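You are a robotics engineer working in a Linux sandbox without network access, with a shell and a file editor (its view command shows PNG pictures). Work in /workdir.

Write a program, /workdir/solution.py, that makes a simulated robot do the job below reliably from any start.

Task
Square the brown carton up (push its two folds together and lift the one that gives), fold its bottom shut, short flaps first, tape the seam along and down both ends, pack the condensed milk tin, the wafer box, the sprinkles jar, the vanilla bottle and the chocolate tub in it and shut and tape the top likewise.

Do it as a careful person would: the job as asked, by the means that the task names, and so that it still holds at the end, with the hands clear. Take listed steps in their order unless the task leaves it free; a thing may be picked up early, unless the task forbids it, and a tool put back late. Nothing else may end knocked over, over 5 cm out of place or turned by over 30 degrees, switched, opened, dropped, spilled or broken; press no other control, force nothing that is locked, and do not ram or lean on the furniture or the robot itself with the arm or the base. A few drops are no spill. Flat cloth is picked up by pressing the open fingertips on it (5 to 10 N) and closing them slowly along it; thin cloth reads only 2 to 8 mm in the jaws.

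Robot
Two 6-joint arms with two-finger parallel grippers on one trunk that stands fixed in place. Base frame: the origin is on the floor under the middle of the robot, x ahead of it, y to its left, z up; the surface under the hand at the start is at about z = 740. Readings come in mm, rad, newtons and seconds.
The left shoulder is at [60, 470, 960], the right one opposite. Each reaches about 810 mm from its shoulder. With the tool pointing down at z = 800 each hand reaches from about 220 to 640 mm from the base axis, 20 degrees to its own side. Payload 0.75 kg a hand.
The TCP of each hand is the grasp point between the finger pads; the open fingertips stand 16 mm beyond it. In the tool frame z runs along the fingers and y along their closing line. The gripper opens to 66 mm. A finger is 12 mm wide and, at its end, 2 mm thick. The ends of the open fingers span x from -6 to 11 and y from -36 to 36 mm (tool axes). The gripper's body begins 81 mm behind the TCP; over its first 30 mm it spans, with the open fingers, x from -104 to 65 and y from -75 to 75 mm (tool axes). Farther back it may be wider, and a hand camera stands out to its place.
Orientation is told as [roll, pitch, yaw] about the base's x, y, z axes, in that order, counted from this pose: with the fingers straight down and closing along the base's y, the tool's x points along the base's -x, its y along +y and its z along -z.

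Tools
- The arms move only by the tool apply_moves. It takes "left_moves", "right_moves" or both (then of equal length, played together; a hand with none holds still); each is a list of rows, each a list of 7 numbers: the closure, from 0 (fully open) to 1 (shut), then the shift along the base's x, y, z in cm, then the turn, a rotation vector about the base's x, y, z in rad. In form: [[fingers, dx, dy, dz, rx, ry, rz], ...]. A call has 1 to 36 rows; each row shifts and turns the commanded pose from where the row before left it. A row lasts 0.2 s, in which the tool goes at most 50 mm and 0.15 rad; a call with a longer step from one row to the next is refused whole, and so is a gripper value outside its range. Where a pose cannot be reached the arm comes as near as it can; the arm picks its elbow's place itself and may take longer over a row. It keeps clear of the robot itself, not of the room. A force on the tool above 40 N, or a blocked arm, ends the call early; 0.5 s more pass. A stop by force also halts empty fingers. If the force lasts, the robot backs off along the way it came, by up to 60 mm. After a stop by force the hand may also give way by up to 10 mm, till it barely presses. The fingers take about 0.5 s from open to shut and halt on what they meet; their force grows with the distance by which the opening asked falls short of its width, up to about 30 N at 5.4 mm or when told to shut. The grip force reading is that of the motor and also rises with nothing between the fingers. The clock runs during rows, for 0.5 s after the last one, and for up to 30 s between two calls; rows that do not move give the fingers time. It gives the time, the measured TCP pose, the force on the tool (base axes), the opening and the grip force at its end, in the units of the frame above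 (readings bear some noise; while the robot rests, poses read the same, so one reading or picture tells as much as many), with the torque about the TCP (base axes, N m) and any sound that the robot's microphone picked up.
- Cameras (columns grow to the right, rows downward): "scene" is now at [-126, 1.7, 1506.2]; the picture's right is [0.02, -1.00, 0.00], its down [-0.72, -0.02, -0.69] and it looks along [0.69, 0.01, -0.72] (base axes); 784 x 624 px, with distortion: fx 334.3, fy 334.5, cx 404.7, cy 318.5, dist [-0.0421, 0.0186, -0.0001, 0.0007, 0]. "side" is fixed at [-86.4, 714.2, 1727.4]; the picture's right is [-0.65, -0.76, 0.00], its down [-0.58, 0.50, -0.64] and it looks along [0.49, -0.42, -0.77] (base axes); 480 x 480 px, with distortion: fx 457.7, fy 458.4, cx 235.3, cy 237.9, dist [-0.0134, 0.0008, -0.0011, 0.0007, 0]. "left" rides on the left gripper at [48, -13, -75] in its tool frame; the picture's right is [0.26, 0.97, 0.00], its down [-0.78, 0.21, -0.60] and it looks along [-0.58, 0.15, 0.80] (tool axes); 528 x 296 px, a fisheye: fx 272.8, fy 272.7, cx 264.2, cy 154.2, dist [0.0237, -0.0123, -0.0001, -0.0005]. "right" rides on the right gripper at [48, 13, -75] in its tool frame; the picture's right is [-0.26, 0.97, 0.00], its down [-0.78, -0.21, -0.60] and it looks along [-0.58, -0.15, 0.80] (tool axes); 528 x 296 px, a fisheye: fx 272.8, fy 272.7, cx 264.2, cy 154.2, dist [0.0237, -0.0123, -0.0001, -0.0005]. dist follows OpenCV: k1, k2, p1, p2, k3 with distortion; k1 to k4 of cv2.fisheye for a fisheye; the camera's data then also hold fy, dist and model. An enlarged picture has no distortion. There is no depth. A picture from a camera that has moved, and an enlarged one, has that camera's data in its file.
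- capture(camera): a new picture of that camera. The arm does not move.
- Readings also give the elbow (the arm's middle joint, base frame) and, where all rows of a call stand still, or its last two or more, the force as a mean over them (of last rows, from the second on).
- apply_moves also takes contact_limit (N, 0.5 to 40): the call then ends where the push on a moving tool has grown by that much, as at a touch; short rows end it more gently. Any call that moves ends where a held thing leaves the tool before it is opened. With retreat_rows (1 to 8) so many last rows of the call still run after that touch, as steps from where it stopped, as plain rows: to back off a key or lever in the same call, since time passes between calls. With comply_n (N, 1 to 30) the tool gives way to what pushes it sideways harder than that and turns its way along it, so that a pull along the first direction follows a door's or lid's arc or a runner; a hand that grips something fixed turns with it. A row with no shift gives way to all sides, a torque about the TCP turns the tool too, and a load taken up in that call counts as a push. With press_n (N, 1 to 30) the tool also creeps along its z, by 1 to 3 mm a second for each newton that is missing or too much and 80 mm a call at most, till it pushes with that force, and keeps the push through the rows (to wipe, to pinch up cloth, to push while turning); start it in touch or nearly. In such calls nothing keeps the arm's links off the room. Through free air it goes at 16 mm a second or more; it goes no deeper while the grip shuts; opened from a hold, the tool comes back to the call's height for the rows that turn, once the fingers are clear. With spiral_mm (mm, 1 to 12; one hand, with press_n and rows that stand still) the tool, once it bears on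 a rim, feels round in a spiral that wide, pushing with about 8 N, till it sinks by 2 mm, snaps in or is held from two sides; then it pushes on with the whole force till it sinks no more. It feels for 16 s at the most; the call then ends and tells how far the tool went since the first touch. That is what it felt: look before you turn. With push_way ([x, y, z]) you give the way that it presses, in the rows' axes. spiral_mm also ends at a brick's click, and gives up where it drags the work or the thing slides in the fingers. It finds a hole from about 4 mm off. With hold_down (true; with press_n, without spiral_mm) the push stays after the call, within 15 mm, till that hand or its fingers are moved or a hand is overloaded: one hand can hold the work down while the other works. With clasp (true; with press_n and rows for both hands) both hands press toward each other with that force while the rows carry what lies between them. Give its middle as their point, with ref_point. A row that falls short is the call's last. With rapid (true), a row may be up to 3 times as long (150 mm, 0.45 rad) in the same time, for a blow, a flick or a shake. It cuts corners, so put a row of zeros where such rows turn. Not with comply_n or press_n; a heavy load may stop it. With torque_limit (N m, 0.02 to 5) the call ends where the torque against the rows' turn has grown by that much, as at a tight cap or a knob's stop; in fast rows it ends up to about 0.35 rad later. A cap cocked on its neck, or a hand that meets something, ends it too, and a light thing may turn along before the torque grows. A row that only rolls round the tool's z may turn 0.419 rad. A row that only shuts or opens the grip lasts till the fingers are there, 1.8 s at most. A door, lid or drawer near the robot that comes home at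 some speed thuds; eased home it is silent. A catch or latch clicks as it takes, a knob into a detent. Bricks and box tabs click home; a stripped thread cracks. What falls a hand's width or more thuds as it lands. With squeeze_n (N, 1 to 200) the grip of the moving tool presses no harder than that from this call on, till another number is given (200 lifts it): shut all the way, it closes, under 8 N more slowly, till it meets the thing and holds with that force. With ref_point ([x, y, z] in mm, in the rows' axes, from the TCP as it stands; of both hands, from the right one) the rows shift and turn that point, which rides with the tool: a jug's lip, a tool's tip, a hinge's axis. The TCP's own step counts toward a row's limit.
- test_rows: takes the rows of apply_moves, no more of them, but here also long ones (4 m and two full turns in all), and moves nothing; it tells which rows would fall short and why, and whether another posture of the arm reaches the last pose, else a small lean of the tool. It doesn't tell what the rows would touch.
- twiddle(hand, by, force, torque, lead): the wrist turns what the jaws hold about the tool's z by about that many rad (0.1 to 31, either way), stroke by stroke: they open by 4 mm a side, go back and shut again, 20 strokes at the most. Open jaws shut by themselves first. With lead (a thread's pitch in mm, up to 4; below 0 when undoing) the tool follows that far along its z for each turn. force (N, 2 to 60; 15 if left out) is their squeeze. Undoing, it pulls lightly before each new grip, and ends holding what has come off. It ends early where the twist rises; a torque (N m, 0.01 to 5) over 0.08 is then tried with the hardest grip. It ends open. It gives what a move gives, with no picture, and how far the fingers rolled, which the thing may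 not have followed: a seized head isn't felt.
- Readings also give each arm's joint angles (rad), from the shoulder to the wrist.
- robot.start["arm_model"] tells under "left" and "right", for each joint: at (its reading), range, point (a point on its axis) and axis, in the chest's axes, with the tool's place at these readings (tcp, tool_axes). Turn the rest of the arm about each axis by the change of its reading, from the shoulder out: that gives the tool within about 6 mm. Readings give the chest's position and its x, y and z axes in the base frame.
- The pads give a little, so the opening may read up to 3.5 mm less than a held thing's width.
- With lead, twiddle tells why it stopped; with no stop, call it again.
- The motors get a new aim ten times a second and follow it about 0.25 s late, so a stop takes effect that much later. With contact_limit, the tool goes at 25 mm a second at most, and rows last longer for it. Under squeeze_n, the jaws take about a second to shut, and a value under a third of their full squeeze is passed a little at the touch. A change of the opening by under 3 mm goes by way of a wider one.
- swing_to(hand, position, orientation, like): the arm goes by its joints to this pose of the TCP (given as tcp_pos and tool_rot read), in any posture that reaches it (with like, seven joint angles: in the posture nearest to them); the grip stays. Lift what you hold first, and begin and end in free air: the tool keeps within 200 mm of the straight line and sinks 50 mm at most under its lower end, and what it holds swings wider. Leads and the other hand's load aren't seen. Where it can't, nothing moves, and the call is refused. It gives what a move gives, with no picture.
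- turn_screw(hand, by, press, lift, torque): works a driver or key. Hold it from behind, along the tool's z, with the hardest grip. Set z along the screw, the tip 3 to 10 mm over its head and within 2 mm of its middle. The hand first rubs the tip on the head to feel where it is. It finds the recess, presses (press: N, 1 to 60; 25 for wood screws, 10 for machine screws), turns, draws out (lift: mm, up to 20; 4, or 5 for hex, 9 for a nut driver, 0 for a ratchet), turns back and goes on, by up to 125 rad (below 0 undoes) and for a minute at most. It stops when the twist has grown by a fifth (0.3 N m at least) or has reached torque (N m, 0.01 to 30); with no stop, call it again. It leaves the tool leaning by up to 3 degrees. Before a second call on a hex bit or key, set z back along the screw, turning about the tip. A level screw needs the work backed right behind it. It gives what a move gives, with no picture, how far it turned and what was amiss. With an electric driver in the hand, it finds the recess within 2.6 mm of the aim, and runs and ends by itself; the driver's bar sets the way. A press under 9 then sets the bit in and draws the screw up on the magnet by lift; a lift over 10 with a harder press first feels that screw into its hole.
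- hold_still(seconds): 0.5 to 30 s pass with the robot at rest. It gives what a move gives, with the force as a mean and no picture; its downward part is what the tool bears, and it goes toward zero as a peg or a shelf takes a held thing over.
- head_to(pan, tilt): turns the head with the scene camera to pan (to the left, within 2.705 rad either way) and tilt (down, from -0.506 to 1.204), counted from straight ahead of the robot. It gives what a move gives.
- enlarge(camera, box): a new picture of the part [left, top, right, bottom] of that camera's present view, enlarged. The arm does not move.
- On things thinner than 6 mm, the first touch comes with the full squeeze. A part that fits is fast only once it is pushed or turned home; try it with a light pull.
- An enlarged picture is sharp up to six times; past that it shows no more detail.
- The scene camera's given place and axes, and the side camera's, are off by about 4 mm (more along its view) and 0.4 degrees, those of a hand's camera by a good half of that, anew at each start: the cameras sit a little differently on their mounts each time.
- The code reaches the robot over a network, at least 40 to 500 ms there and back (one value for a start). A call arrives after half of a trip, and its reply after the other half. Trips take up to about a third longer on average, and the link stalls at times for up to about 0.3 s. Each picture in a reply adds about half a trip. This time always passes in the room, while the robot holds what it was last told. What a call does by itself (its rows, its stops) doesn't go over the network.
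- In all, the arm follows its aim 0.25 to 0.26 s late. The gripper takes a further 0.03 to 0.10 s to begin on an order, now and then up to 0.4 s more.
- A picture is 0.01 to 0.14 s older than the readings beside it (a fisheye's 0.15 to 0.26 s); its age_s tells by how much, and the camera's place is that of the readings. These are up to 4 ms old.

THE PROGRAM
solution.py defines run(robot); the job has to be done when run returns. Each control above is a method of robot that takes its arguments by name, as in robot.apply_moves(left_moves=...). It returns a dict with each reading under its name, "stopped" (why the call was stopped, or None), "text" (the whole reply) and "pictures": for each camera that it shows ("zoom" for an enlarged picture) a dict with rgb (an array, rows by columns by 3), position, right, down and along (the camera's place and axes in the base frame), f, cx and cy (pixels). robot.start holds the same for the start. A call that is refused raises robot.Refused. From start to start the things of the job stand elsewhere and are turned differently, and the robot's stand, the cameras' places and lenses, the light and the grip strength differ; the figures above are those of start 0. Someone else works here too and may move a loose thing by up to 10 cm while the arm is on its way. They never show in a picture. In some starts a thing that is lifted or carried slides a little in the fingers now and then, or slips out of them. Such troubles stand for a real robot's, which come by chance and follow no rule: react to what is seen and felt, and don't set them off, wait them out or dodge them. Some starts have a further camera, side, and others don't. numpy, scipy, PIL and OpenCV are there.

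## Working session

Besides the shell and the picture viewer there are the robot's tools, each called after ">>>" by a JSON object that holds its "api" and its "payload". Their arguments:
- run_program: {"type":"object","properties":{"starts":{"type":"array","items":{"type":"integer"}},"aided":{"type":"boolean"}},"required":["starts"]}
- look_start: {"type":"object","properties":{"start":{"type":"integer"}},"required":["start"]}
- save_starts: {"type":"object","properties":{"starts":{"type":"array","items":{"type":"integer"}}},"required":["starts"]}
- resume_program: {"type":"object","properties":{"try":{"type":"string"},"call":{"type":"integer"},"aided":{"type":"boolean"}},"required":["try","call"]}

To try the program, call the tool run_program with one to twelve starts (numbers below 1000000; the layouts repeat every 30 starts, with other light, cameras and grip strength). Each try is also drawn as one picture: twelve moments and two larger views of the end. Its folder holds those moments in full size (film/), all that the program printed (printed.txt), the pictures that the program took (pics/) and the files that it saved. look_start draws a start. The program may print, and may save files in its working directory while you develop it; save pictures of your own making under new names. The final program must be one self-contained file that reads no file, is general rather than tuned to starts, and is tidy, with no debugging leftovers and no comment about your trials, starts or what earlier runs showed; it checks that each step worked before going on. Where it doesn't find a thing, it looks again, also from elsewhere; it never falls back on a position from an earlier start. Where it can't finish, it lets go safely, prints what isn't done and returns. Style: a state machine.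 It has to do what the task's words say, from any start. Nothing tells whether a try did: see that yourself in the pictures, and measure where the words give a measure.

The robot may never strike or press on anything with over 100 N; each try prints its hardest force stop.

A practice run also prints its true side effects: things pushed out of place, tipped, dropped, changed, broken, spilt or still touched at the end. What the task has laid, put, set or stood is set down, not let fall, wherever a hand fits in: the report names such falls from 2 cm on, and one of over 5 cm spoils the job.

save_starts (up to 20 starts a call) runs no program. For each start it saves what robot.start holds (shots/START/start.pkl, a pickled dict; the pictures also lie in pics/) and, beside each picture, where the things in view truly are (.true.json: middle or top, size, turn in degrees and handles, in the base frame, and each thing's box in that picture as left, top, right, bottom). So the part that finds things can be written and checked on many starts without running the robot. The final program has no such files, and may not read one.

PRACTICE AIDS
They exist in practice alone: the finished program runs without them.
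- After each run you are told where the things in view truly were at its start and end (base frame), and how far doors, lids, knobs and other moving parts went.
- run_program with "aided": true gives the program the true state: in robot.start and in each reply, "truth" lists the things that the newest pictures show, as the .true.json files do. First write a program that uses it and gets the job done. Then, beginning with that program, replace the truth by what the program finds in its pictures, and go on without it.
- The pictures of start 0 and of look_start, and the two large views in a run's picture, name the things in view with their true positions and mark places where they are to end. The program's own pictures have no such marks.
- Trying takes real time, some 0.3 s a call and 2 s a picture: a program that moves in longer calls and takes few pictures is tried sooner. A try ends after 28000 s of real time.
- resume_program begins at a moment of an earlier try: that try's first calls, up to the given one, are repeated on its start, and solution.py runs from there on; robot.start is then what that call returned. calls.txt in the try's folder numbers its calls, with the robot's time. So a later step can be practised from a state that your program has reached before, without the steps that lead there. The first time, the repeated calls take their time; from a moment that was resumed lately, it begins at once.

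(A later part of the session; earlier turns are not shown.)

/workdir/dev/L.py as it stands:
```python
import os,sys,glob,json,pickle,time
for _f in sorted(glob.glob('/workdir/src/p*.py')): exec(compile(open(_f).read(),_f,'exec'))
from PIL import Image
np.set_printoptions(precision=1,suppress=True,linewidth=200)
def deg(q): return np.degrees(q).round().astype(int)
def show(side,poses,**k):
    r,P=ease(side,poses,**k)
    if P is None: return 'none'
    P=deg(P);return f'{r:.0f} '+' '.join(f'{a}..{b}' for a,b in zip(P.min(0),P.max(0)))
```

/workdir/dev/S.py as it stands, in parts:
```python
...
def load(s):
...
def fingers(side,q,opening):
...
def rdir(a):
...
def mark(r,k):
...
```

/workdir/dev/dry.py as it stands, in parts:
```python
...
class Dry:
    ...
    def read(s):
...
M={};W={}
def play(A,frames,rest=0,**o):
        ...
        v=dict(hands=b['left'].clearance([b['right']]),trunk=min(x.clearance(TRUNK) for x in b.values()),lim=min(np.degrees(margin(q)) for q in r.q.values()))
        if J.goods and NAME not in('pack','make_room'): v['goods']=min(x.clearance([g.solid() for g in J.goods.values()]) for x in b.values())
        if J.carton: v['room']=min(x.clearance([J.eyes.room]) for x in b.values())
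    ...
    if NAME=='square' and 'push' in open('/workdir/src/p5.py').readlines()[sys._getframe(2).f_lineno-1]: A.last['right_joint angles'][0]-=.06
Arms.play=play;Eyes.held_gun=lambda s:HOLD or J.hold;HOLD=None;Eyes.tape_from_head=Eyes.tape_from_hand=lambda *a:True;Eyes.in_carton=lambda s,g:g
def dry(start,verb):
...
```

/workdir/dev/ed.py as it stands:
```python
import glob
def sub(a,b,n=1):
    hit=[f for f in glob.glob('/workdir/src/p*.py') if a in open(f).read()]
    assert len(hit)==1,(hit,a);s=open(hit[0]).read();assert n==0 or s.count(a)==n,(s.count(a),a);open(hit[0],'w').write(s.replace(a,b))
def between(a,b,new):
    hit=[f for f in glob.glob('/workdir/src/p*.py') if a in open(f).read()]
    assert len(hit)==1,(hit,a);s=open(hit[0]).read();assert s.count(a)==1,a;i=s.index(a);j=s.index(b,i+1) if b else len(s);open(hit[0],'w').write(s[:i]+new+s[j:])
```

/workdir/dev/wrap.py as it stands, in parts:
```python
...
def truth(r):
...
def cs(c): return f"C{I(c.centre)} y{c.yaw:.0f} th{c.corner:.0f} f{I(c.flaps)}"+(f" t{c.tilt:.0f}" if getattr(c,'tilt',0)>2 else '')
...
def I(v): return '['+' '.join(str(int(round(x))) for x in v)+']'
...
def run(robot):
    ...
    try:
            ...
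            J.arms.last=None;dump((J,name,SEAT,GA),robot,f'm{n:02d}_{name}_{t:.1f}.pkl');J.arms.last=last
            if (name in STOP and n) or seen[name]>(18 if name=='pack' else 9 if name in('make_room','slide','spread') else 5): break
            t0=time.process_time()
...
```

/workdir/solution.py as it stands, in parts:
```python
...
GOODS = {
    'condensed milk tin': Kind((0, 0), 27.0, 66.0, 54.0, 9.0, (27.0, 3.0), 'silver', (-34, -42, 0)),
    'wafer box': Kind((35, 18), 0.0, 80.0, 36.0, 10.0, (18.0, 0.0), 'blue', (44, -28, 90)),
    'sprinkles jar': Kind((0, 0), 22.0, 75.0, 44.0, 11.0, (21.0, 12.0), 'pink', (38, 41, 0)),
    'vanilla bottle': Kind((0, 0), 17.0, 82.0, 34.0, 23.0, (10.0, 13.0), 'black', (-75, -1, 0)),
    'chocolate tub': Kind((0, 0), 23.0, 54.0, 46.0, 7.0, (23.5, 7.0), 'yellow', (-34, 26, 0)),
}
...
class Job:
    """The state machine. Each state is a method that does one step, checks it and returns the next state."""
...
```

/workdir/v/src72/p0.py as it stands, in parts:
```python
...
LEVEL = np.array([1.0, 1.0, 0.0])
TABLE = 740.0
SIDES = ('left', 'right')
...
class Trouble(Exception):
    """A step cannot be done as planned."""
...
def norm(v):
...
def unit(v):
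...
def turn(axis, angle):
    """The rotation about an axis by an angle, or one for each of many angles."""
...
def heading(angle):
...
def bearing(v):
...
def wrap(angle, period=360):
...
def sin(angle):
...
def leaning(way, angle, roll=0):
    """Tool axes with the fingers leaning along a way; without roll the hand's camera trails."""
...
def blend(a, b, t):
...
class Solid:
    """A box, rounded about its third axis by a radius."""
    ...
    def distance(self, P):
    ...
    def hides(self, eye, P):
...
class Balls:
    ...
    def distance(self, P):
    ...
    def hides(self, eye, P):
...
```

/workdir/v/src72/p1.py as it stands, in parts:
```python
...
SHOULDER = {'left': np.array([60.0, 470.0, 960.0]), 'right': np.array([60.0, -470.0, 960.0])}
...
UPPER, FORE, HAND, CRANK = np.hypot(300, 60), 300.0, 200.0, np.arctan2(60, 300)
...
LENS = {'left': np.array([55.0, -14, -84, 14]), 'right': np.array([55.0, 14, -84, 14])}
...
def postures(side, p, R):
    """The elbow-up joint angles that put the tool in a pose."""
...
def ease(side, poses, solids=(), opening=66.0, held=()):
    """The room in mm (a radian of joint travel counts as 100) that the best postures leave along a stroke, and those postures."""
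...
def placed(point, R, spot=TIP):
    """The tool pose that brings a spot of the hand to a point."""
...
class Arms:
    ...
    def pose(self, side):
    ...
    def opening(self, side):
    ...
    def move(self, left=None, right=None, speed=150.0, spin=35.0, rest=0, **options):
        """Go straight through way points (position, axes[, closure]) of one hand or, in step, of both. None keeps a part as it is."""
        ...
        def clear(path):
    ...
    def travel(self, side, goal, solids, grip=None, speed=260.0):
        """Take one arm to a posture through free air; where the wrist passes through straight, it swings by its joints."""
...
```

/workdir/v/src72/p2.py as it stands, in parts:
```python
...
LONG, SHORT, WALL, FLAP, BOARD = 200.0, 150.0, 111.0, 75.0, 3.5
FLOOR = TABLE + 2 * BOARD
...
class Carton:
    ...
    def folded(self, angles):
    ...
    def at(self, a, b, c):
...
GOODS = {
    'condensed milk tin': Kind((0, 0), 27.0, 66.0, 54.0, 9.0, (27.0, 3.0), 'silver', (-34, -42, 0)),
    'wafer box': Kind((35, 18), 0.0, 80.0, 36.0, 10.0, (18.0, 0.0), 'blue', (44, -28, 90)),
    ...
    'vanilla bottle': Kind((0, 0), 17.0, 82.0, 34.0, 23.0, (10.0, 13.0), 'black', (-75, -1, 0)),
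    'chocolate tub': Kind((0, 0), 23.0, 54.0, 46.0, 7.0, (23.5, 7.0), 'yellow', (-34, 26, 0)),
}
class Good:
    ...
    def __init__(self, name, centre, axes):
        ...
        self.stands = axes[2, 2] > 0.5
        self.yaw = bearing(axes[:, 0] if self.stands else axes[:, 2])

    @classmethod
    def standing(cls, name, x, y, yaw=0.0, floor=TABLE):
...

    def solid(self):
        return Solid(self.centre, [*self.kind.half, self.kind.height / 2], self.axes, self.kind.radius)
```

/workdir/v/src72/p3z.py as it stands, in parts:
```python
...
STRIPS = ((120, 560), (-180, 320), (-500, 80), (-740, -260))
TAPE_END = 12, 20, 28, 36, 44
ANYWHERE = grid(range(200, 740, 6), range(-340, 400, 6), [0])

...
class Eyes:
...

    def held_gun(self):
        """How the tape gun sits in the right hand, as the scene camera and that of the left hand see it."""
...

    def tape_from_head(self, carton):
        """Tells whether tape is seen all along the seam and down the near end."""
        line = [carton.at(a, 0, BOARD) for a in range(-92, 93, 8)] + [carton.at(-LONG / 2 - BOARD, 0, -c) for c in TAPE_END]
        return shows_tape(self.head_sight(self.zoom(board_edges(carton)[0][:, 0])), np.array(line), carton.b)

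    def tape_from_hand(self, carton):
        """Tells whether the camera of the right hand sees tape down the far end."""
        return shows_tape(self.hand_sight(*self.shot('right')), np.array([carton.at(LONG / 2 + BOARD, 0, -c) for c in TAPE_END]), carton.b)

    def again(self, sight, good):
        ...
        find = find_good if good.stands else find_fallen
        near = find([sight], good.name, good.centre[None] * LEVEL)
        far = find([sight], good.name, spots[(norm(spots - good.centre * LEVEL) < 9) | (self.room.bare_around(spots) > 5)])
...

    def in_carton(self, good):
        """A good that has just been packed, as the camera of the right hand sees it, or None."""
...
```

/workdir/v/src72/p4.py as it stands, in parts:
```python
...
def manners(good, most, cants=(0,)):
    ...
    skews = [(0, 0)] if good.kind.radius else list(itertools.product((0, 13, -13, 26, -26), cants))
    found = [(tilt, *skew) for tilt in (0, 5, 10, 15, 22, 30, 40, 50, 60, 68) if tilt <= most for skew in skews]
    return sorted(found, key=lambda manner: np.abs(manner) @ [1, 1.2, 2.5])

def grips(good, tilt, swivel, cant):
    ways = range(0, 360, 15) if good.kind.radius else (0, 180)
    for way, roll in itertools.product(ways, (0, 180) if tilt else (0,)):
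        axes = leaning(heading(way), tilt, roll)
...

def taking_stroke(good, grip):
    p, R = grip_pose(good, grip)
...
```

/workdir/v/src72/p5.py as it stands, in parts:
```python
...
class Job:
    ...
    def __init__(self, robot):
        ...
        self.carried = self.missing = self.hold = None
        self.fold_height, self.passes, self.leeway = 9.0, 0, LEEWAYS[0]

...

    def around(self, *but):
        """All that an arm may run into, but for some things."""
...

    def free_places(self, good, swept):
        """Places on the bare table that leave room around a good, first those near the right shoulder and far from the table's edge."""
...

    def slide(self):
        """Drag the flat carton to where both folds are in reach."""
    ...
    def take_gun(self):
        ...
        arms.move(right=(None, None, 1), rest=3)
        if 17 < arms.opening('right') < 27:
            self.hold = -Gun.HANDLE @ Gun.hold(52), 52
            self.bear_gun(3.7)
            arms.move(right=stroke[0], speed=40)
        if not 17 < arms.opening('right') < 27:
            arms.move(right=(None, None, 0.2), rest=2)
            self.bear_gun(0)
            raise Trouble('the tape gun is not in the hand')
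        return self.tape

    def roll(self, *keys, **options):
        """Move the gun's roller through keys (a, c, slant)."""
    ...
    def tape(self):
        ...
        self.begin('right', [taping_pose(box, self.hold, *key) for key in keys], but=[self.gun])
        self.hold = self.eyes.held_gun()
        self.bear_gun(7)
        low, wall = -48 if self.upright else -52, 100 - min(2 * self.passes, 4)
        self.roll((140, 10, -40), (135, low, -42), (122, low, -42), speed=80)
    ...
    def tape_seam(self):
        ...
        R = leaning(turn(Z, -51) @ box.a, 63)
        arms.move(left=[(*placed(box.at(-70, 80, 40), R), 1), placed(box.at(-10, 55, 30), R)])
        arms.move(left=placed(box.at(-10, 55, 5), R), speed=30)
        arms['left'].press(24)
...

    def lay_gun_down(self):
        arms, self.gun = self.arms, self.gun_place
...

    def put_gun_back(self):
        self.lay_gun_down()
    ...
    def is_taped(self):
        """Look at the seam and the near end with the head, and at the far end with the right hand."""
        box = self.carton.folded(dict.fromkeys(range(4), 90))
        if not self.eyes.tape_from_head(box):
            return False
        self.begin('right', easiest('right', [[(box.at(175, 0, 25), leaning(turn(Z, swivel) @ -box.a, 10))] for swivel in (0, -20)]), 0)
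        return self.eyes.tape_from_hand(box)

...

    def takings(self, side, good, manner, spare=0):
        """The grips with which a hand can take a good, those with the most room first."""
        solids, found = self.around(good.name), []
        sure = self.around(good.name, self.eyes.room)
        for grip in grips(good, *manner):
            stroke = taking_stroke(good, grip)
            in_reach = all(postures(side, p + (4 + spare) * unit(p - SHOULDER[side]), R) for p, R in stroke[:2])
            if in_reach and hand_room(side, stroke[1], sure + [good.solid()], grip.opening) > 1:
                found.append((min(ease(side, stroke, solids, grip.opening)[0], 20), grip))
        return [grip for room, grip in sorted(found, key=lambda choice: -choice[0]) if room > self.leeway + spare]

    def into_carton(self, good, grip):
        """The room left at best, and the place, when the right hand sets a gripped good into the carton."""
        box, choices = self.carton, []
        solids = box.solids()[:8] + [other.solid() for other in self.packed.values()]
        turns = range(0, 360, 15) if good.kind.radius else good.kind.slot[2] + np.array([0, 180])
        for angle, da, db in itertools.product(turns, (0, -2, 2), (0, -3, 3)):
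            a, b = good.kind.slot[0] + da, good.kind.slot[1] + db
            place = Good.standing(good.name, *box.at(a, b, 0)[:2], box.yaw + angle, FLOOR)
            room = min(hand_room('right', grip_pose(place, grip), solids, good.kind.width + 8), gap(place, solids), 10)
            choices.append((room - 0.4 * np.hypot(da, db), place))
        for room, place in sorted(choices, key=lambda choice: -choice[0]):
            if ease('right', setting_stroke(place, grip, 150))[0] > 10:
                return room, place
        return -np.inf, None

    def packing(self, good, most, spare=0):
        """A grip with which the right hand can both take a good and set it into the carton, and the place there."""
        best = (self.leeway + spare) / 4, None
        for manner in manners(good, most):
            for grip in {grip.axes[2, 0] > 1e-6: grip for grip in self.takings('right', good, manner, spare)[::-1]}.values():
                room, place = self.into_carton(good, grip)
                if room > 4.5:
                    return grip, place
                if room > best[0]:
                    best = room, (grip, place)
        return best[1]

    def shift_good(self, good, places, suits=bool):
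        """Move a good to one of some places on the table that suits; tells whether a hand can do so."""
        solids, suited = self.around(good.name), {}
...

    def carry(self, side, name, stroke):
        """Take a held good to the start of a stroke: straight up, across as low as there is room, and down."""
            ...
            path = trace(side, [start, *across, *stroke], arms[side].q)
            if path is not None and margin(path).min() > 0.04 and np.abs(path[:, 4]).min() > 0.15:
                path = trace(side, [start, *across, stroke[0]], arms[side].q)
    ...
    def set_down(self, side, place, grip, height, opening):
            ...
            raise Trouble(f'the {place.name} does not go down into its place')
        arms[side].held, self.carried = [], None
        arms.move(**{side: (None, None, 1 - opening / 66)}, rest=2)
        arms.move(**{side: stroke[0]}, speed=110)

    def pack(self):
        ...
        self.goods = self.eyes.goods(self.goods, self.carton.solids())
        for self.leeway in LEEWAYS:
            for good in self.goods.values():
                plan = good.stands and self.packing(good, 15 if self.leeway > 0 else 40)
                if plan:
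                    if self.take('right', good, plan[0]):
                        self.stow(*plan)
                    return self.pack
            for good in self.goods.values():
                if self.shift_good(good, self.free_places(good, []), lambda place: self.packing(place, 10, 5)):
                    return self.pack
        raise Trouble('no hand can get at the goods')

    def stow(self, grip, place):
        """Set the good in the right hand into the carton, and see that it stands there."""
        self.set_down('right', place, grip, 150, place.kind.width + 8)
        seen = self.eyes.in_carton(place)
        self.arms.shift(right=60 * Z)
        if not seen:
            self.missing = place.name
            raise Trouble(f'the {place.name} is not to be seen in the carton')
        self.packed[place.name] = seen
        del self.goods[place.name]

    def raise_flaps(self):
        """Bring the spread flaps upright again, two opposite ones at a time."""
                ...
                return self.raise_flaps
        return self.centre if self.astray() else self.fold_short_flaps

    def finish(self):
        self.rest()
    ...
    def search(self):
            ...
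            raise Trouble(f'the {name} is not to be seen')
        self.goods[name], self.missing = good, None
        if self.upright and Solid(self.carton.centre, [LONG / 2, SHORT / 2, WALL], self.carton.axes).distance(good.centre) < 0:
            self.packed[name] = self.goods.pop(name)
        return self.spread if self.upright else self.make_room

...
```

```bash
cd /workdir && cat > /tmp/e.py <<'E'
exec(open('/workdir/dev/ed.py').read())
sub("'yellow', (-34, 26, 0))","'yellow', (-39, 29, 0))")
sub("'silver', (-34, -42, 0))","'silver', (-35, -42, 0))")
sub("""        self.yaw = bearing(axes[:, 0] if self.stands else axes[:, 2])
""","""        self.yaw = bearing(axes[:, 0] if self.stands else axes[:, 2])
        self.floor = self.centre[2] - np.abs(axes[2]) @ [*self.kind.half, self.kind.height / 2] - self.kind.radius * (not self.stands)
""")
sub("""    def solid(self):
        return Solid(self.centre, [*self.kind.half""","""    def turned(self, angle):
        return Good(self.name, self.centre, turn(Z, angle) @ self.axes)

    def solid(self):
        return Solid(self.centre, [*self.kind.half""")
# tape
sub("low, wall = -48 if self.upright else -52, 100 - min(2 * self.passes, 4)","low, wall = -48 if self.upright else -52, 95 - min(2 * self.passes, 4)")
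sub("""        arms.move(left=[(*placed(box.at(-70, 80, 40), R), 1), placed(box.at(-10, 55, 30), R)])
""","""        arms.move(left=[(*placed(box.at(-80, 40, 50), leaning(turn(Z, -42) @ box.a, 42)), 1),
                        placed(box.at(-70, 80, 40), R), placed(box.at(-10, 55, 30), R)])
""")
between("        if 17 < arms.opening('right') < 27:\n            self.hold","    def roll(","""        if 17 < arms.opening('right') < 27:
            self.hold = -Gun.HANDLE @ Gun.hold(52), 52
            self.bear_gun(3.7)
            arms.move(right=stroke[0], speed=40)
            if arms.opening('right') > 17 and self.eyes.held_gun('right'):
                return self.tape
        self.release_gun(stroke)
        raise Trouble('the tape gun does not sit well in the hand')

""")
sub("""        self.hold = self.eyes.held_gun()
""","""        self.hold = self.eyes.held_gun('left')
        if not self.hold:
            raise Trouble('the tape gun has shifted in the hand')
""")
between("    def lay_gun_down(self):","    def put_gun_back","""    def release_gun(self, stroke):
        if self.arms.opening('right') > 17:
            self.arms.move(right=stroke[1], speed=40)
            self.bear_gun(0)
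            self.arms.move(right=stroke[2])
        self.bear_gun(0)
        self.arms.move(right=(None, None, 0.2), rest=2)
        self.arms.move(right=stroke[0])

    def lay_gun_down(self):
        self.gun = self.gun_place
        stroke, q = self.gun_stroke()
        self.arms.travel('right', q, self.around(self.gun))
        self.release_gun(stroke)

""")
between("    def held_gun(self):","    def tape_from_head",'''    def held_gun(self, side):
        """How the tape gun sits in the right hand, as the scene camera and that of one hand see it; None if it sits badly."""
        p, R = self.arms.pose('right')
        roll = p + R @ Gun.hold(52).T @ (Gun.ROLL - Gun.HANDLE)
        sights = [self.hand_sight(*self.shot(side)), self.head_sight(self.zoom(corners(roll - 140, roll + 130)))]
        rating, hold = fit_held_gun(sights, p, R)
        print('   hold', round(rating, 2), Gun.hold(52) @ hold[0] + Gun.HANDLE, round(hold[1]), end='')  #D
        return hold if rating > 0.24 and hold[1] < 61 else None

''')
sub('''    def tape_from_head(self, carton):
        """Tells whether tape is seen all along the seam and down the near end."""
        line = [carton.at(a, 0, BOARD) for a in range(-92, 93, 8)] + [carton.at(-LONG / 2 - BOARD, 0, -c) for c in TAPE_END]''','''    def tape_from_head(self, carton, depths):
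        """Tells whether tape is seen all along the seam and at some depths down the near end."""
        line = [carton.at(a, 0, BOARD) for a in range(-92, 93, 8)] + [carton.at(-LONG / 2 - BOARD, 0, -c) for c in depths]''')
sub('''    def tape_from_hand(self, carton):
        """Tells whether the camera of the right hand sees tape down the far end."""''','''    def tape_from_hand(self, carton, depths):
        """Tells whether the camera of the right hand sees tape at some depths down the far end."""''')
sub("0, -c) for c in TAPE_END]), carton.b)","0, -c) for c in depths]), carton.b)")
sub("TAPE_END = 12, 20, 28, 36, 44\n","")
sub("""        box = self.carton.folded(dict.fromkeys(range(4), 90))
        if not self.eyes.tape_from_head(box):""","""        box, depths = self.carton.folded(dict.fromkeys(range(4), 90)), np.linspace(12, 44 if self.passes < 2 else 32, 5)
        if not self.eyes.tape_from_head(box, depths):""")
sub("self.eyes.tape_from_hand(box)","self.eyes.tape_from_hand(box, depths)")
# goods
sub("near = find([sight], good.name, good.centre[None] * LEVEL)","near = find([sight], good.name, good.centre[None] * LEVEL, good.floor)")
sub("""    def in_carton(self, good):""",'''    def in_hand(self, side, good):
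        """Tells whether the camera of a hand sees the good that it holds upright where it should be."""
        rating, seen = find_good([self.hand_sight(*self.shot(side))], good.name, good.centre[None] * LEVEL, good.floor)
        print('   held %.2f' % rating, (seen.centre - good.centre)[:2], end='')  #D
        return rating > 0.15 and norm(seen.centre - good.centre) < 7

    def in_carton(self, good):''')
sub("""    def around(self, *but):""",'''    def opened(self):
        """The job as it will be when the carton stands open for packing."""
        later = copy.copy(self)
        later.carton = (self.carton if self.upright else self.station(True)).folded(dict.fromkeys(range(4), -60))
        return later

    def around(self, *but):''')
between("    def free_places(self","    def slide(self)",'''    def free_places(self, good, swept=(), more=0):
        """Places on the bare table that leave room around a good, first those near the right shoulder and far from the table's edge."""
        kind, spots = good.kind, grid(range(220, 660, 8), range(-150, 340, 8), [TABLE + good.kind.height])
        things = self.carton.solids() + [other.solid() for other in self.goods.values() if other is not good] + list(swept)
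        ways = unit((spots - SHOULDER['right']) * LEVEL) * (kind.half[0] - 15) * (not kind.radius)
        rooms = [[self.eyes.room.bare_around(ends) + 12] + [solid.distance(ends - z * Z) + 4 * (solid in swept) for solid in things for z in (0, 50)]
                 for ends in (spots - ways, spots + ways)]
        room = np.min(rooms, (0, 1)) - (kind.radius or kind.half[1] + 4) - more
        palm_room = np.min([solid.distance(spots + 80 * Z) for solid in self.opened().carton.solids()], 0)
        cost = np.interp(norm((spots - SHOULDER['right']) * LEVEL), [0, 620, 680], [0, 620, 780]) + 0.1 * norm(spots - good.centre)
        cost -= 3 * np.minimum(room, 30) + 1.5 * np.minimum(palm_room, 85) + 0.6 * np.minimum(spots[:, 0], 400)
        usable = (room > 15) & (palm_room > 25) & ((norm((spots - good.centre) * LEVEL) > 20) | (not good.stands))
        return [Good.standing(good.name, *spot[:2], 0 if kind.radius else bearing(spot - SHOULDER['right']))
                for spot in peaks(spots, (2000 - cost) * usable, 30, 22)]

    def make_room(self):
        """Move one of the goods that stand in the way of the work on the carton, or where the open carton would shut them off."""
        self.rest()
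        self.look(reach=WIDE)
        self.gun = self.eyes.gun(self.gun)
        self.goods, swept, self.leeway = self.eyes.goods(self.goods, []), self.swept(), LEEWAYS[-1]
        hindering = sorted((good for good in self.goods.values() if gap(good, swept) < 7), key=lambda good: gap(good, swept))
        shut_off = [] if hindering else list(itertools.filterfalse(self.opened().handy, self.goods.values()))
        for self.leeway, good in itertools.product(LEEWAYS, hindering + shut_off):
            if self.shift_good(good, self.free_places(good, swept), self.opened().handy):
                return self.make_room
        if hindering:
            raise Trouble(f'the {hindering[0].name} cannot be moved out of the way')
        return self.slide

''')
between("    def takings(self","    def carry(self",'''    def takings(self, side, good, manner, spare=0):
        """The grips with which a hand can see and take a good, those with the most room first."""
        solids, sure, found = self.around(good.name), self.around(good.name, self.eyes.room), []
        top, boards = good.centre + (good.centre[2] - good.floor) * Z + 20 * heading(np.arange(0, 360, 90)), self.carton.solids()
        for grip in grips(good, *manner):
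            stroke = taking_stroke(good, grip)
            in_reach = all(postures(side, p + (4 + spare) * unit(p - SHOULDER[side]), R) for p, R in stroke[:2])
            if in_reach and hand_room(side, stroke[1], sure + [good.solid()], grip.opening) > 1:
                if not any(board.hides(stroke[0][0] + stroke[0][1] @ LENS[side][:3], top).any() for board in boards):
                    found.append((min(ease(side, stroke, solids, grip.opening)[0], 20), grip))
        return [grip for room, grip in sorted(found, key=lambda choice: -choice[0]) if room > self.leeway + spare]

    def handy(self, good):
        """Tells whether a hand can take a good, and so that it can set it down standing."""
        return any(self.takings(side, good, manner, 4) for manner in manners(good, 60) for side in SIDES)

    def into_carton(self, good, grip):
        """The room left at best, and the place, when the right hand sets a gripped good on an inner flap of the carton's bottom."""
        box, kind, choices = self.carton, good.kind, []
        solids = box.solids()[:8] + [other.solid() for other in self.packed.values()]
        turns = range(0, 360, 15) if kind.radius else kind.slot[2] + np.array([0, 180])
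        for shift in grid((0, -2, 2), (0, -3, 3)) if self.leeway > 0 else grid(range(-8, 9, 4), range(-12, 13, 4)):
            a, b = kind.slot[:2] + shift
            for angle in turns if abs(a) > LONG / 2 - FLAP + 8 else ():
                place = Good.standing(good.name, *box.at(a, b, 0)[:2], box.yaw + angle, FLOOR)
                room = min(hand_room('right', grip_pose(place, grip), solids, kind.width + 8), gap(place, solids), 10)
                choices.append((room - 0.3 * norm(shift), place))
        for room, place in sorted(choices, key=lambda choice: -choice[0]):
            if ease('right', setting_stroke(place, grip, 150))[0] > 10:
                return room, place
        return -np.inf, None

    def packing(self, good, spare=0):
        """A grip with which the right hand can both take a good and set it into the carton, and the place there."""
        best = (self.leeway + spare) / 4, None
        for manner in manners(good, (15 if self.leeway > 0 else 40) - spare) if good.stands else ():
            for grip in {grip.axes[2, 0] > 1e-6: grip for grip in self.takings('right', good, manner, spare)[::-1]}.values():
                room, place = self.into_carton(good, grip)
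                if room > 4.5:
                    return grip, place
                if room > best[0]:
                    best = room, (grip, place)
        return best[1]

    def shift_good(self, good, places, suits):
        """Move a good to one of some places on the table that suits; tells whether a hand can do so."""
        solids, suited, standing = self.around(good.name), {}, all(place.stands for place in places)
        turns = good.yaw + np.array(sorted(range(-160, 181, 20), key=abs)) if standing else [0]
        if standing and not good.kind.radius:
            places, turns = [place.turned(angle) for place in places for angle in (0, 30, -30, 60, -60)], (0, 180)
        for manner, side in itertools.product(manners(good, 68 if standing else 140, (0, 10, -10)), SIDES):
            reach = UPPER + FORE + HAND * sin(abs(manner[0] - 90 * (not standing))) - 8
            near = [place for place in places if norm((place.centre - SHOULDER[side]) * LEVEL) < reach]
            for place, grip, angle in itertools.product(near, self.takings(side, good, manner)[:4] if near else [], turns):
                stroke = suited.get(place, True) and setting_stroke(place.turned(angle), grip)
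                if stroke and ease(side, stroke, solids, grip.opening)[0] > max(self.leeway + 2, 2):
                    suited[place] = suits(place)
                    if suited[place]:
                        if self.take(side, good, grip):
                            self.set_down(side, place.turned(angle), grip, 20, grip.opening)
                            self.goods[good.name] = place
                        return True
        return False

    def bring_near(self, good):
        """Stand a good where the right hand can pack it, or else bring it a step nearer to that; tells whether a hand can do so."""
        later, places = self.opened(), self.free_places(good)
        if self.shift_good(good, places, lambda place: later.packing(place, 5)):
            return True
        if good.stands:
            return not later.handy(good) and self.shift_good(good, places, later.handy)
        lying = [Good(good.name, place.centre * LEVEL + (good.centre[2] - good.floor + TABLE) * Z, good.axes) for place in self.free_places(good, more=18)]
        lying = [place.turned(bearing(SHOULDER[side] - place.centre) - good.yaw) for place in lying for side in SIDES]
        return self.shift_good(good, places, later.handy) or self.shift_good(good, lying, later.handy)

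    def take(self, side, good, grip):
        """Pick a good up, unless it turns out to stand elsewhere or slides in the fingers."""
        arms, width = self.arms, good.kind.width
        self.begin(side, taking_stroke(good, grip), 1 - grip.opening / 66)
        seen = self.eyes.at_hand(side, good)
        if not seen:
            self.missing = good.name
            raise Trouble(f'the {good.name} is not where it was')
        print('   take', side, good.name, grip.tilt, (seen.centre - good.centre)[:2], end='')  #D
        if norm(seen.centre - good.centre) > 8 or not (good.kind.radius and good.stands) and abs(wrap(seen.yaw - good.yaw, 180)) > 8:
            self.goods[good.name] = seen
            return False
        stroke = taking_stroke(Good(good.name, seen.centre, good.axes), grip)
        arms.move(**{side: stroke[:2]}, speed=70)
        arms.move(**{side: (None, None, 1)}, rest=2)
        if abs(arms.opening(side) - width + 1.5) > 5:
            self.release(side, stroke[0], grip.opening)
            raise Trouble(f'the hand missed the {good.name}')
        arms[side].held, self.carried = [held_balls(good, grip)], (good, grip)
        arms.move(**{side: stroke[2]}, speed=60)
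        if arms.opening(side) < 8:
            raise Trouble(f'the {good.name} has slipped from the hand')
        if good.stands and self.regrips < 2 and not self.eyes.in_hand(side, gripped(good, grip, arms.pose(side))):
            self.regrips += 1
            arms.move(**{side: blend(stroke[1], stroke[2], 0.5)}, speed=30)
            self.release(side, stroke[0], grip.opening)
            return False
        self.regrips = 0
        return True

    def release(self, side, pose, opening):
        """Let go of a good and draw the hand back to a pose."""
        self.arms[side].held, self.carried = [], None
        self.arms.move(**{side: (None, None, 1 - opening / 66)}, rest=2)
        self.arms.move(**{side: pose}, speed=100)

''')
sub("""        arms[side].held, self.carried = [], None
        arms.move(**{side: (None, None, 1 - opening / 66)}, rest=2)
        arms.move(**{side: stroke[0]}, speed=110)
""","""        self.release(side, stroke[0], opening)
""")
sub("self.fold_height, self.passes, self.leeway = 9.0, 0, LEEWAYS[0]","self.fold_height, self.leeway = 9.0, LEEWAYS[0]\n        self.passes = self.regrips = 0")
between("        for self.leeway in LEEWAYS:\n            for good in self.goods.values():\n                plan","    def stow(",'''        for self.leeway in LEEWAYS:
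            for good in self.goods.values():
                plan = self.packing(good)
                if plan:
                    if self.take('right', good, plan[0]):
                        self.stow(*plan)
                    return self.pack
            if any(map(self.bring_near, list(self.goods.values()))):
                return self.pack
        for name in [name for name, good in self.goods.items() if good.floor > TABLE + BOARD]:
            self.packed[name] = self.goods.pop(name)
        return self.raise_flaps

    def fetch(self):
        """With the flaps raised, bring out a good that they kept the hands from."""
        self.rest()
        self.goods = self.eyes.goods(self.goods, self.carton.solids())
        for self.leeway, good in itertools.product(LEEWAYS, self.goods.values()):
            if self.bring_near(good):
                return self.spread if self.opened().handy(self.goods[good.name]) else self.fetch
        self.missing = next(iter(self.goods))
        raise Trouble(f'no hand can get at the {self.missing}')

''')
sub("""        self.arms.shift(right=60 * Z)
        if not seen:
            self.missing = place.name
            raise Trouble(f'the {place.name} is not to be seen in the carton')
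        self.packed[place.name] = seen
        del self.goods[place.name]
""","""        self.packed[place.name] = seen or place
        del self.goods[place.name]
        self.arms.shift(right=60 * Z)
        if not seen:
            self.missing = place.name
            raise Trouble(f'the {place.name} is not to be seen in the carton')
""")
sub("        return self.centre if self.astray() else self.fold_short_flaps\n\n    def finish","        return self.fetch if self.goods else self.centre if self.astray() else self.fold_short_flaps\n\n    def finish")
between("        self.goods[name], self.missing = good, None\n","        return self.spread if self.upright else self.make_room","""        stays_packed = self.packed.pop(name, None) and good.floor > TABLE + BOARD
        (self.packed if stays_packed else self.goods)[name], self.missing = good, None
""")
between("    found = [(tilt, *skew) for tilt in (0, 5","\n\ndef grips","""    tilts = (0, 5, 10, 15, 22, 30, 40, 50, 60, 68) if good.stands else (30, 40, 50, 60, 68, 79, 90, 102, 114, 126, 138)
    found = [(tilt, *skew) for tilt in tilts if tilt <= most for skew in (skews if good.stands else [(0, 0)])]
    return sorted(found, key=lambda manner: np.abs(manner - X * min(most - 18, 90) * (not good.stands)) @ [1, 1.2, 2.5])
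""")
sub("""def taking_stroke(good, grip):""",'''def gripped(good, grip, pose):
    """A good where a hand at a pose holds it."""
    axes = pose[1] @ grip.axes.T
    return Good(good.name, pose[0] - axes @ grip.point, axes)


def taking_stroke(good, grip):''')
E
python3 /tmp/e.py && sed -i 's/Eyes.held_gun=lambda s:HOLD/Eyes.in_hand=lambda *a:True;Eyes.held_gun=lambda s,a:HOLD/' dev/dry.py && time dev/par dev/dry.py
```

```text
1 l-jar0 l-tin0 | l-tin0 r-tin15 l-box15 r-box10 l-jar0 r-jar10 l-bottle0 r-bottle10 l-tub15 r-tub5 t741 cpu11
2 l-bottle22 l-tin0 | r-bottle5 l-tin0 r-tin5 l-jar0 r-jar10 l-tub22 r-tub5 l-box15 pack(room-4) r-box0 tape(room-8) t745 cpu32
4 l-jar0 l-box5 | r-jar10 l-tin40 r-tin15 l-box5 r-box10 l-bottle0 r-bottle10 l-tub30 r-tub5 t745 cpu12
8 | r-tin10 l-box5 r-box0 l-jar0 r-jar10 l-bottle0 r-bottle10 l-tub10 r-tub5 t725 cpu9
9 l-tin0 l-bottle0 | r-tin5 l-box15 r-box0 l-jar0 r-jar10 l-bottle0 r-bottle10 l-tub0 r-tub5 t752 cpu11
13 l-bottle0 | r-bottle10 l-box40 r-box10 l-jar0 r-jar10 l-tin0 r-tin10 l-tub0 r-tub5 t703 cpu41
15 l-bottle0 l-tin5 | r-tin5 r-bottle15 l-box0 r-box10 l-jar0 r-jar10 l-tub22 r-tub5 t697 cpu10
18 l-bottle0 l-box40 | r-bottle5 l-tin0 r-tin5 l-box30 r-box10 l-jar5 r-jar10 l-tub0 r-tub5 t735 cpu11
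19 r-tin0 l-bottle5 tape(lim1) | r-tin5 r-bottle10 l-box10 r-box0 l-jar22 r-jar10 l-tub0 r-tub5 t714 cpu9
21 l-box0 flip(room-5) | r-box10 l-tin0 r-tin5 l-jar0 r-jar10 l-bottle0 r-bottle10 l-tub50 r-tub5 tape(room-3) t739 cpu11
23 r-jar0 r-box30 l-tin0 l-bottle0 | r-jar10 pack(lim1) l-tin0 r-tin5 l-box30 r-box5 l-bottle0 r-bottle10 l-tub30 r-tub5 t809 cpu31
29 r-bottle22 l-jar0 | r-bottle5 l-tin0 r-tin5 l-box30 r-box0 l-jar0 r-jar10 l-tub0 r-tub5 tape(room-8) t740 cpu10
real	1m56.286s
user	3m16.497s
sys	0m1.156s
```

```bash
cd /workdir && cat > dev/d3.py <<'E'
import sys
a_=sys.argv[1:];sys.argv=sys.argv[:1]
exec(open('/workdir/dev/d2.py').read())
Eyes.aim=Eyes.shot=lambda *a:0;Eyes.carton=lambda s,e,*a:e.folded({k:-60 if e.flaps[k]<-30 else 0 for k in range(4)});Eyes.goods=Eyes.gun_at_hand=Eyes.gun=lambda s,g,*a:g;Eyes.at_hand=lambda s,a,g:g
def cont(J0,tag,only=None):
    global J,NAME
    J=J0;r=J.arms.robot=Dry();r.q={s:J.arms[s].q for s in SIDES};J.arms.last=r.read();J.regrips=0
    for s in SIDES: J.arms[s].offset=np.zeros(6)
    for D in (J.goods,J.packed):
        for n,g in D.items(): D[n]=Good(n,g.centre,g.axes)
    state=J.pack;out=[];T0=time.time()
    globals()['print']=lambda *a,**k:out.append(f'{a[1][0]}-{a[2].split()[-1]}{a[3]}') if 'take' in a[0] else 0
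    try:
      for _ in range(24):
        NAME=state.__name__
        if NAME in('centre','fold_short_flaps') or only in J.packed: break
        M.clear();state=state()
        w=[f'{k}{v:.0f}' for k,v in M.items() if (k in('room','goods','trunk','hands') and v<2 or k=='sing' and v<12 or k=='lim' and v<2.5)]
        if w or NAME=='fetch': out.append(NAME+'('+' '.join(w)+')')
      else: out.append('LOOP')
    except Trouble as e: out.append(f'FAIL {NAME} {e}')
    del globals()['print'];print(tag,*out,f'cpu{time.time()-T0:.0f}',flush=True)
for x in a_:
    if ':' in x: r,k=x.split(':');cont(mark(r,int(k)),x)
    else:
        rng=np.random.default_rng(int(x))
        for r in ('72_3','72_7','71_1','71_18','72_12'):
            ms=sorted(glob.glob(rdir(r)+'/m[0-9]*.pkl'));J=mark(r,rng.choice([k for k,f in enumerate(ms) if '_pack_' in f][:5]))
            g=rng.choice([g for g in J.goods.values() if g.kind.radius])
            while 1:
                n=Good(g.name,[*(g.centre[:2]+rng.normal(0,50,2)),TABLE+g.kind.radius],turn(Z,rng.uniform(0,360))@turn(Y,90))
                if gap(n,J.around(g.name)[1:])>3 and n.centre[0]>235: break
            J.goods[g.name]=n;cont(J,f'{r} {g.name.split()[-1]}{I(n.centre[:2])}{n.yaw:.0f}',g.name)
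E
export OMP_NUM_THREADS=1; (timeout 500 python3 dev/d3.py 72_6:40 72_12:43 $(ls runs/072_start23/m*pack* | tail -1 | sed 's/.*\/m\([0-9]*\)_.*/72_23:\1/') > /tmp/a 2>&1 &  timeout 500 python3 dev/d3.py 1 > /tmp/b 2>&1; wait; cat /tmp/a /tmp/b)
```

```text
72_6:40 l-tin0 r-tin10 cpu19
72_12:43 r-bottle15 fetch(goods-36) r-bottle10 cpu7
72_23:51 r-box30 fetch(goods-38) spread(room2) r-box0 FAIL fetch no hand can get at the sprinkles jar cpu19
72_3 bottle[550 153]-65 r-tin15 l-tub22 r-tub0 l-box30 r-box0 l-bottle79 pack(lim2) l-bottle68 l-bottle40 r-bottle10 cpu23
72_7 bottle[283 73]-71 l-box40 l-box22 r-box10 l-bottle90 l-tin0 r-tin15 l-jar30 r-jar0 l-bottle50 pack(sing11) r-bottle10 cpu73
71_1 tin[516 35]-50 l-tin102 l-tin90 l-tin50 r-tin15 cpu6
71_18 tub[534 215]3 l-box0 r-box10 l-jar5 r-jar10 l-tub90 l-tub50 r-tub10 cpu4
72_12 bottle[563 -207]101 r-jar0 l-tub0 r-tub5 r-bottle114 fetch(goods-25) l-bottle50 pack(sing12) r-bottle10 cpu9
```

```bash
cd /workdir && sed -i "s/NAME not in('pack','make_room')/NAME not in('pack','make_room','fetch')/" dev/dry.py && cat > /tmp/a.py <<'E'
exec(open('/workdir/dev/S.py').read())
J=mark('72_23',51);g=J.goods['sprinkles jar'];g=Good(g.name,g.centre,g.axes);J.carton=J.carton.folded(dict.fromkeys(range(4),0));J.leeway=-14
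print(g.centre,g.yaw,gap(g,J.carton.solids()),cs(J.carton))
for m in manners(g,140):
    o=[]
    for gr in grips(g,*m):
        st=taking_stroke(g,gr);hr=hand_room('right',st[1],J.around(g.name,J.eyes.room)+[g.solid()],gr.opening);hr2=hand_room('right',st[1],J.around(g.name,J.eyes.room)+[g.solid()],54)
        if hr2>-3: o.append((round(hr),round(hr2),[round(max(ease(s,st,J.around(g.name),54)[0],-99)) for s in SIDES]))
    print(m[0],o)
E
python3 /tmp/a.py
```

```text
[ 269.5 -194.   762. ] -46.00000000000001 13.526006944738272 C[402 -168 797] y-46 th93 f[0 0 0 0]
90 [(-2, 1, [-99, -18]), (-2, 1, [-99, -21])]
79 [(-2, 1, [-99, -8]), (-2, 1, [-99, -13])]
102 [(-2, 1, [-99, -28]), (-2, 1, [-99, -32])]
68 [(-1, 2, [-99, 2]), (-2, 1, [-99, 1])]
114 [(-2, 1, [-99, -37]), (-1, 2, [-99, -43])]
60 [(-1, 1, [-99, 1]), (-2, 1, [-99, 1]), (-7, -3, [-99, -3])]
126 [(-2, 1, [-99, -45]), (0, 3, [-99, -65]), (-7, -3, [-99, -72])]
50 [(-7, -3, [-99, -3])]
138 [(-3, 0, [-99, -61]), (-1, 3, [-99, -77])]
40 []
30 []
```

```bash
cd /workdir && cat > /tmp/e.py <<'E'
exec(open('/workdir/dev/ed.py').read())
sub("sure + [good.solid()], grip.opening) > 1:","sure + [good.solid()], grip.opening) > min(self.leeway / 3, 1):")
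import pickle
K={round(pickle.load(open(f'/workdir/shots/{s}/start.pkl','rb'))['left_tcp_pos'][1]):n for s,n in ((14,'sprinkles jar'),(16,'condensed milk tin'),(17,'vanilla bottle'),(19,'chocolate tub'))}
print(K,[round(pickle.load(open(f'/workdir/shots/{s}/start.pkl','rb'))['left_tcp_pos'][1]) for s in (20,22,24,25)])
open('/workdir/dev/lie.py','w').write(f'LIE={K}\n'+'''
_pk=Job.pack;DONE=[]
def pack(J):
    n=[v for k,v in LIE.items() if abs(J.arms.robot.start['left_tcp_pos'][1]-k)<1]
    if n and not DONE:
        DONE.append(1);J.rest();J.goods=J.eyes.goods(J.goods,J.carton.solids());g=J.goods[n[0]];J.leeway=1
        P=[Good(g.name,p.centre*LEVEL+(TABLE+g.kind.radius+3)*Z,turn(Z,bearing(SHOULDER['left']-p.centre)+d)@turn(Y,90)) for p in J.free_places(g,more=20)[2:] for d in (50,-50,0)]
        for m in (50,60,68,40):
            for gr in J.takings('left',g,(m,0,0))[:4]:
                for p in P:
                    p=Good(g.name,p.centre,p.axes@turn(Z,-bearing(gr.axes[:,2])))
                    if ease('left',setting_stroke(p,gr),J.around(g.name),gr.opening)[0]>1.5:
                        if not J.take('left',g,gr): DONE.clear();return J.pack
                        J.set_down('left',p,gr,20,gr.opening);J.goods[g.name]=p;J.missing=g.name;raise Trouble('laid down')
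        print('cannot lay')
    return _pk(J)
Job.pack=pack
''')
E
python3 /tmp/e.py; cat >> dev/wrap.py <<'E'
_hg=Eyes.held_gun
def _hg2(E,side):
    h=_hg(E,side);g=[x for x in things(CUR[1],truth(E.arms.last)) if 'gun@' in x];print('',*g,end='')
    if g and not h and side=='right' and int(g[0][:-1].split()[-1])>-9: print(' FALSE ALARM');return CUR[1].hold
    return h
Eyes.held_gun=_hg2
E
export OMP_NUM_THREADS=1; (timeout 500 python3 dev/d3.py 72_23:51 3 > /tmp/a 2>&1 &  timeout 500 python3 dev/d3.py 2 > /tmp/b 2>&1; wait; cat /tmp/a /tmp/b); dev/mk "SNAP=('finish',)@lie.py"; sed -i "s/18 if name=='pack' else 9 if name in('make_room','slide','spread')/24 if name=='pack' else 10 if name in('make_room','slide','spread','raise_flaps','check_tape')/" dev/wrap.py solution.py
```

```text
{109: 'sprinkles jar', 679: 'condensed milk tin', 122: 'vanilla bottle', 66: 'chocolate tub'} [121, 216, 161, 193]
72_23:51 r-box30 fetch() spread(room2) r-box0 r-jar60 fetch() spread(room2) l-jar0 r-jar0 cpu20
72_3 bottle[536 135]41 r-tub0 l-box30 r-box0 l-bottle90 pack(room-8) l-bottle79 l-bottle68 l-bottle40 r-bottle10 cpu25
72_7 jar[592 100]102 l-tin0 r-tin10 l-box40 pack(sing8) r-box5 l-jar68 pack(room-3) r-jar0 cpu4
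71_1 bottle[554 177]-105 l-tin0 r-tin15 l-box15 pack(lim1) r-box10 l-jar0 r-jar10 l-tub15 pack(lim2) r-tub10 l-bottle60 r-bottle15 cpu9
71_18 jar[512 116]-25 r-tin10 l-box30 r-box10 l-jar90 l-jar50 r-jar10 cpu5
72_12 jar[273 116]-93 l-jar90 l-jar50 r-jar5 cpu5
72_3 bottle[597 163]156 r-tub0 l-box30 r-box0 FAIL fetch no hand can get at the vanilla bottle cpu11
72_7 tub[553 201]-12 r-tin10 l-box40 pack(sing8) r-box5 l-jar30 r-jar0 l-tub90 l-tub50 r-tub0 cpu9
71_1 tub[593 67]125 l-box30 r-box10 l-jar0 r-jar10 l-bottle0 r-bottle15 l-tub50 r-tub10 cpu4
71_18 jar[577 151]115 r-tin10 l-box30 r-box10 l-jar79 l-jar50 r-jar10 cpu3
72_12 tub[699 139]39 r-jar0 r-bottle15 fetch() r-bottle10 FAIL fetch no hand can get at the chocolate tub cpu12
```

```bash
cd /workdir && sed -i 's/np.abs(path\[:, 4\]).min() > 0.15:/np.abs(path[:, 4]).min() > 0.22:/' src/p5.py && dev/mk "SNAP=('finish',)@lie.py"
```

```text
(no output)
```

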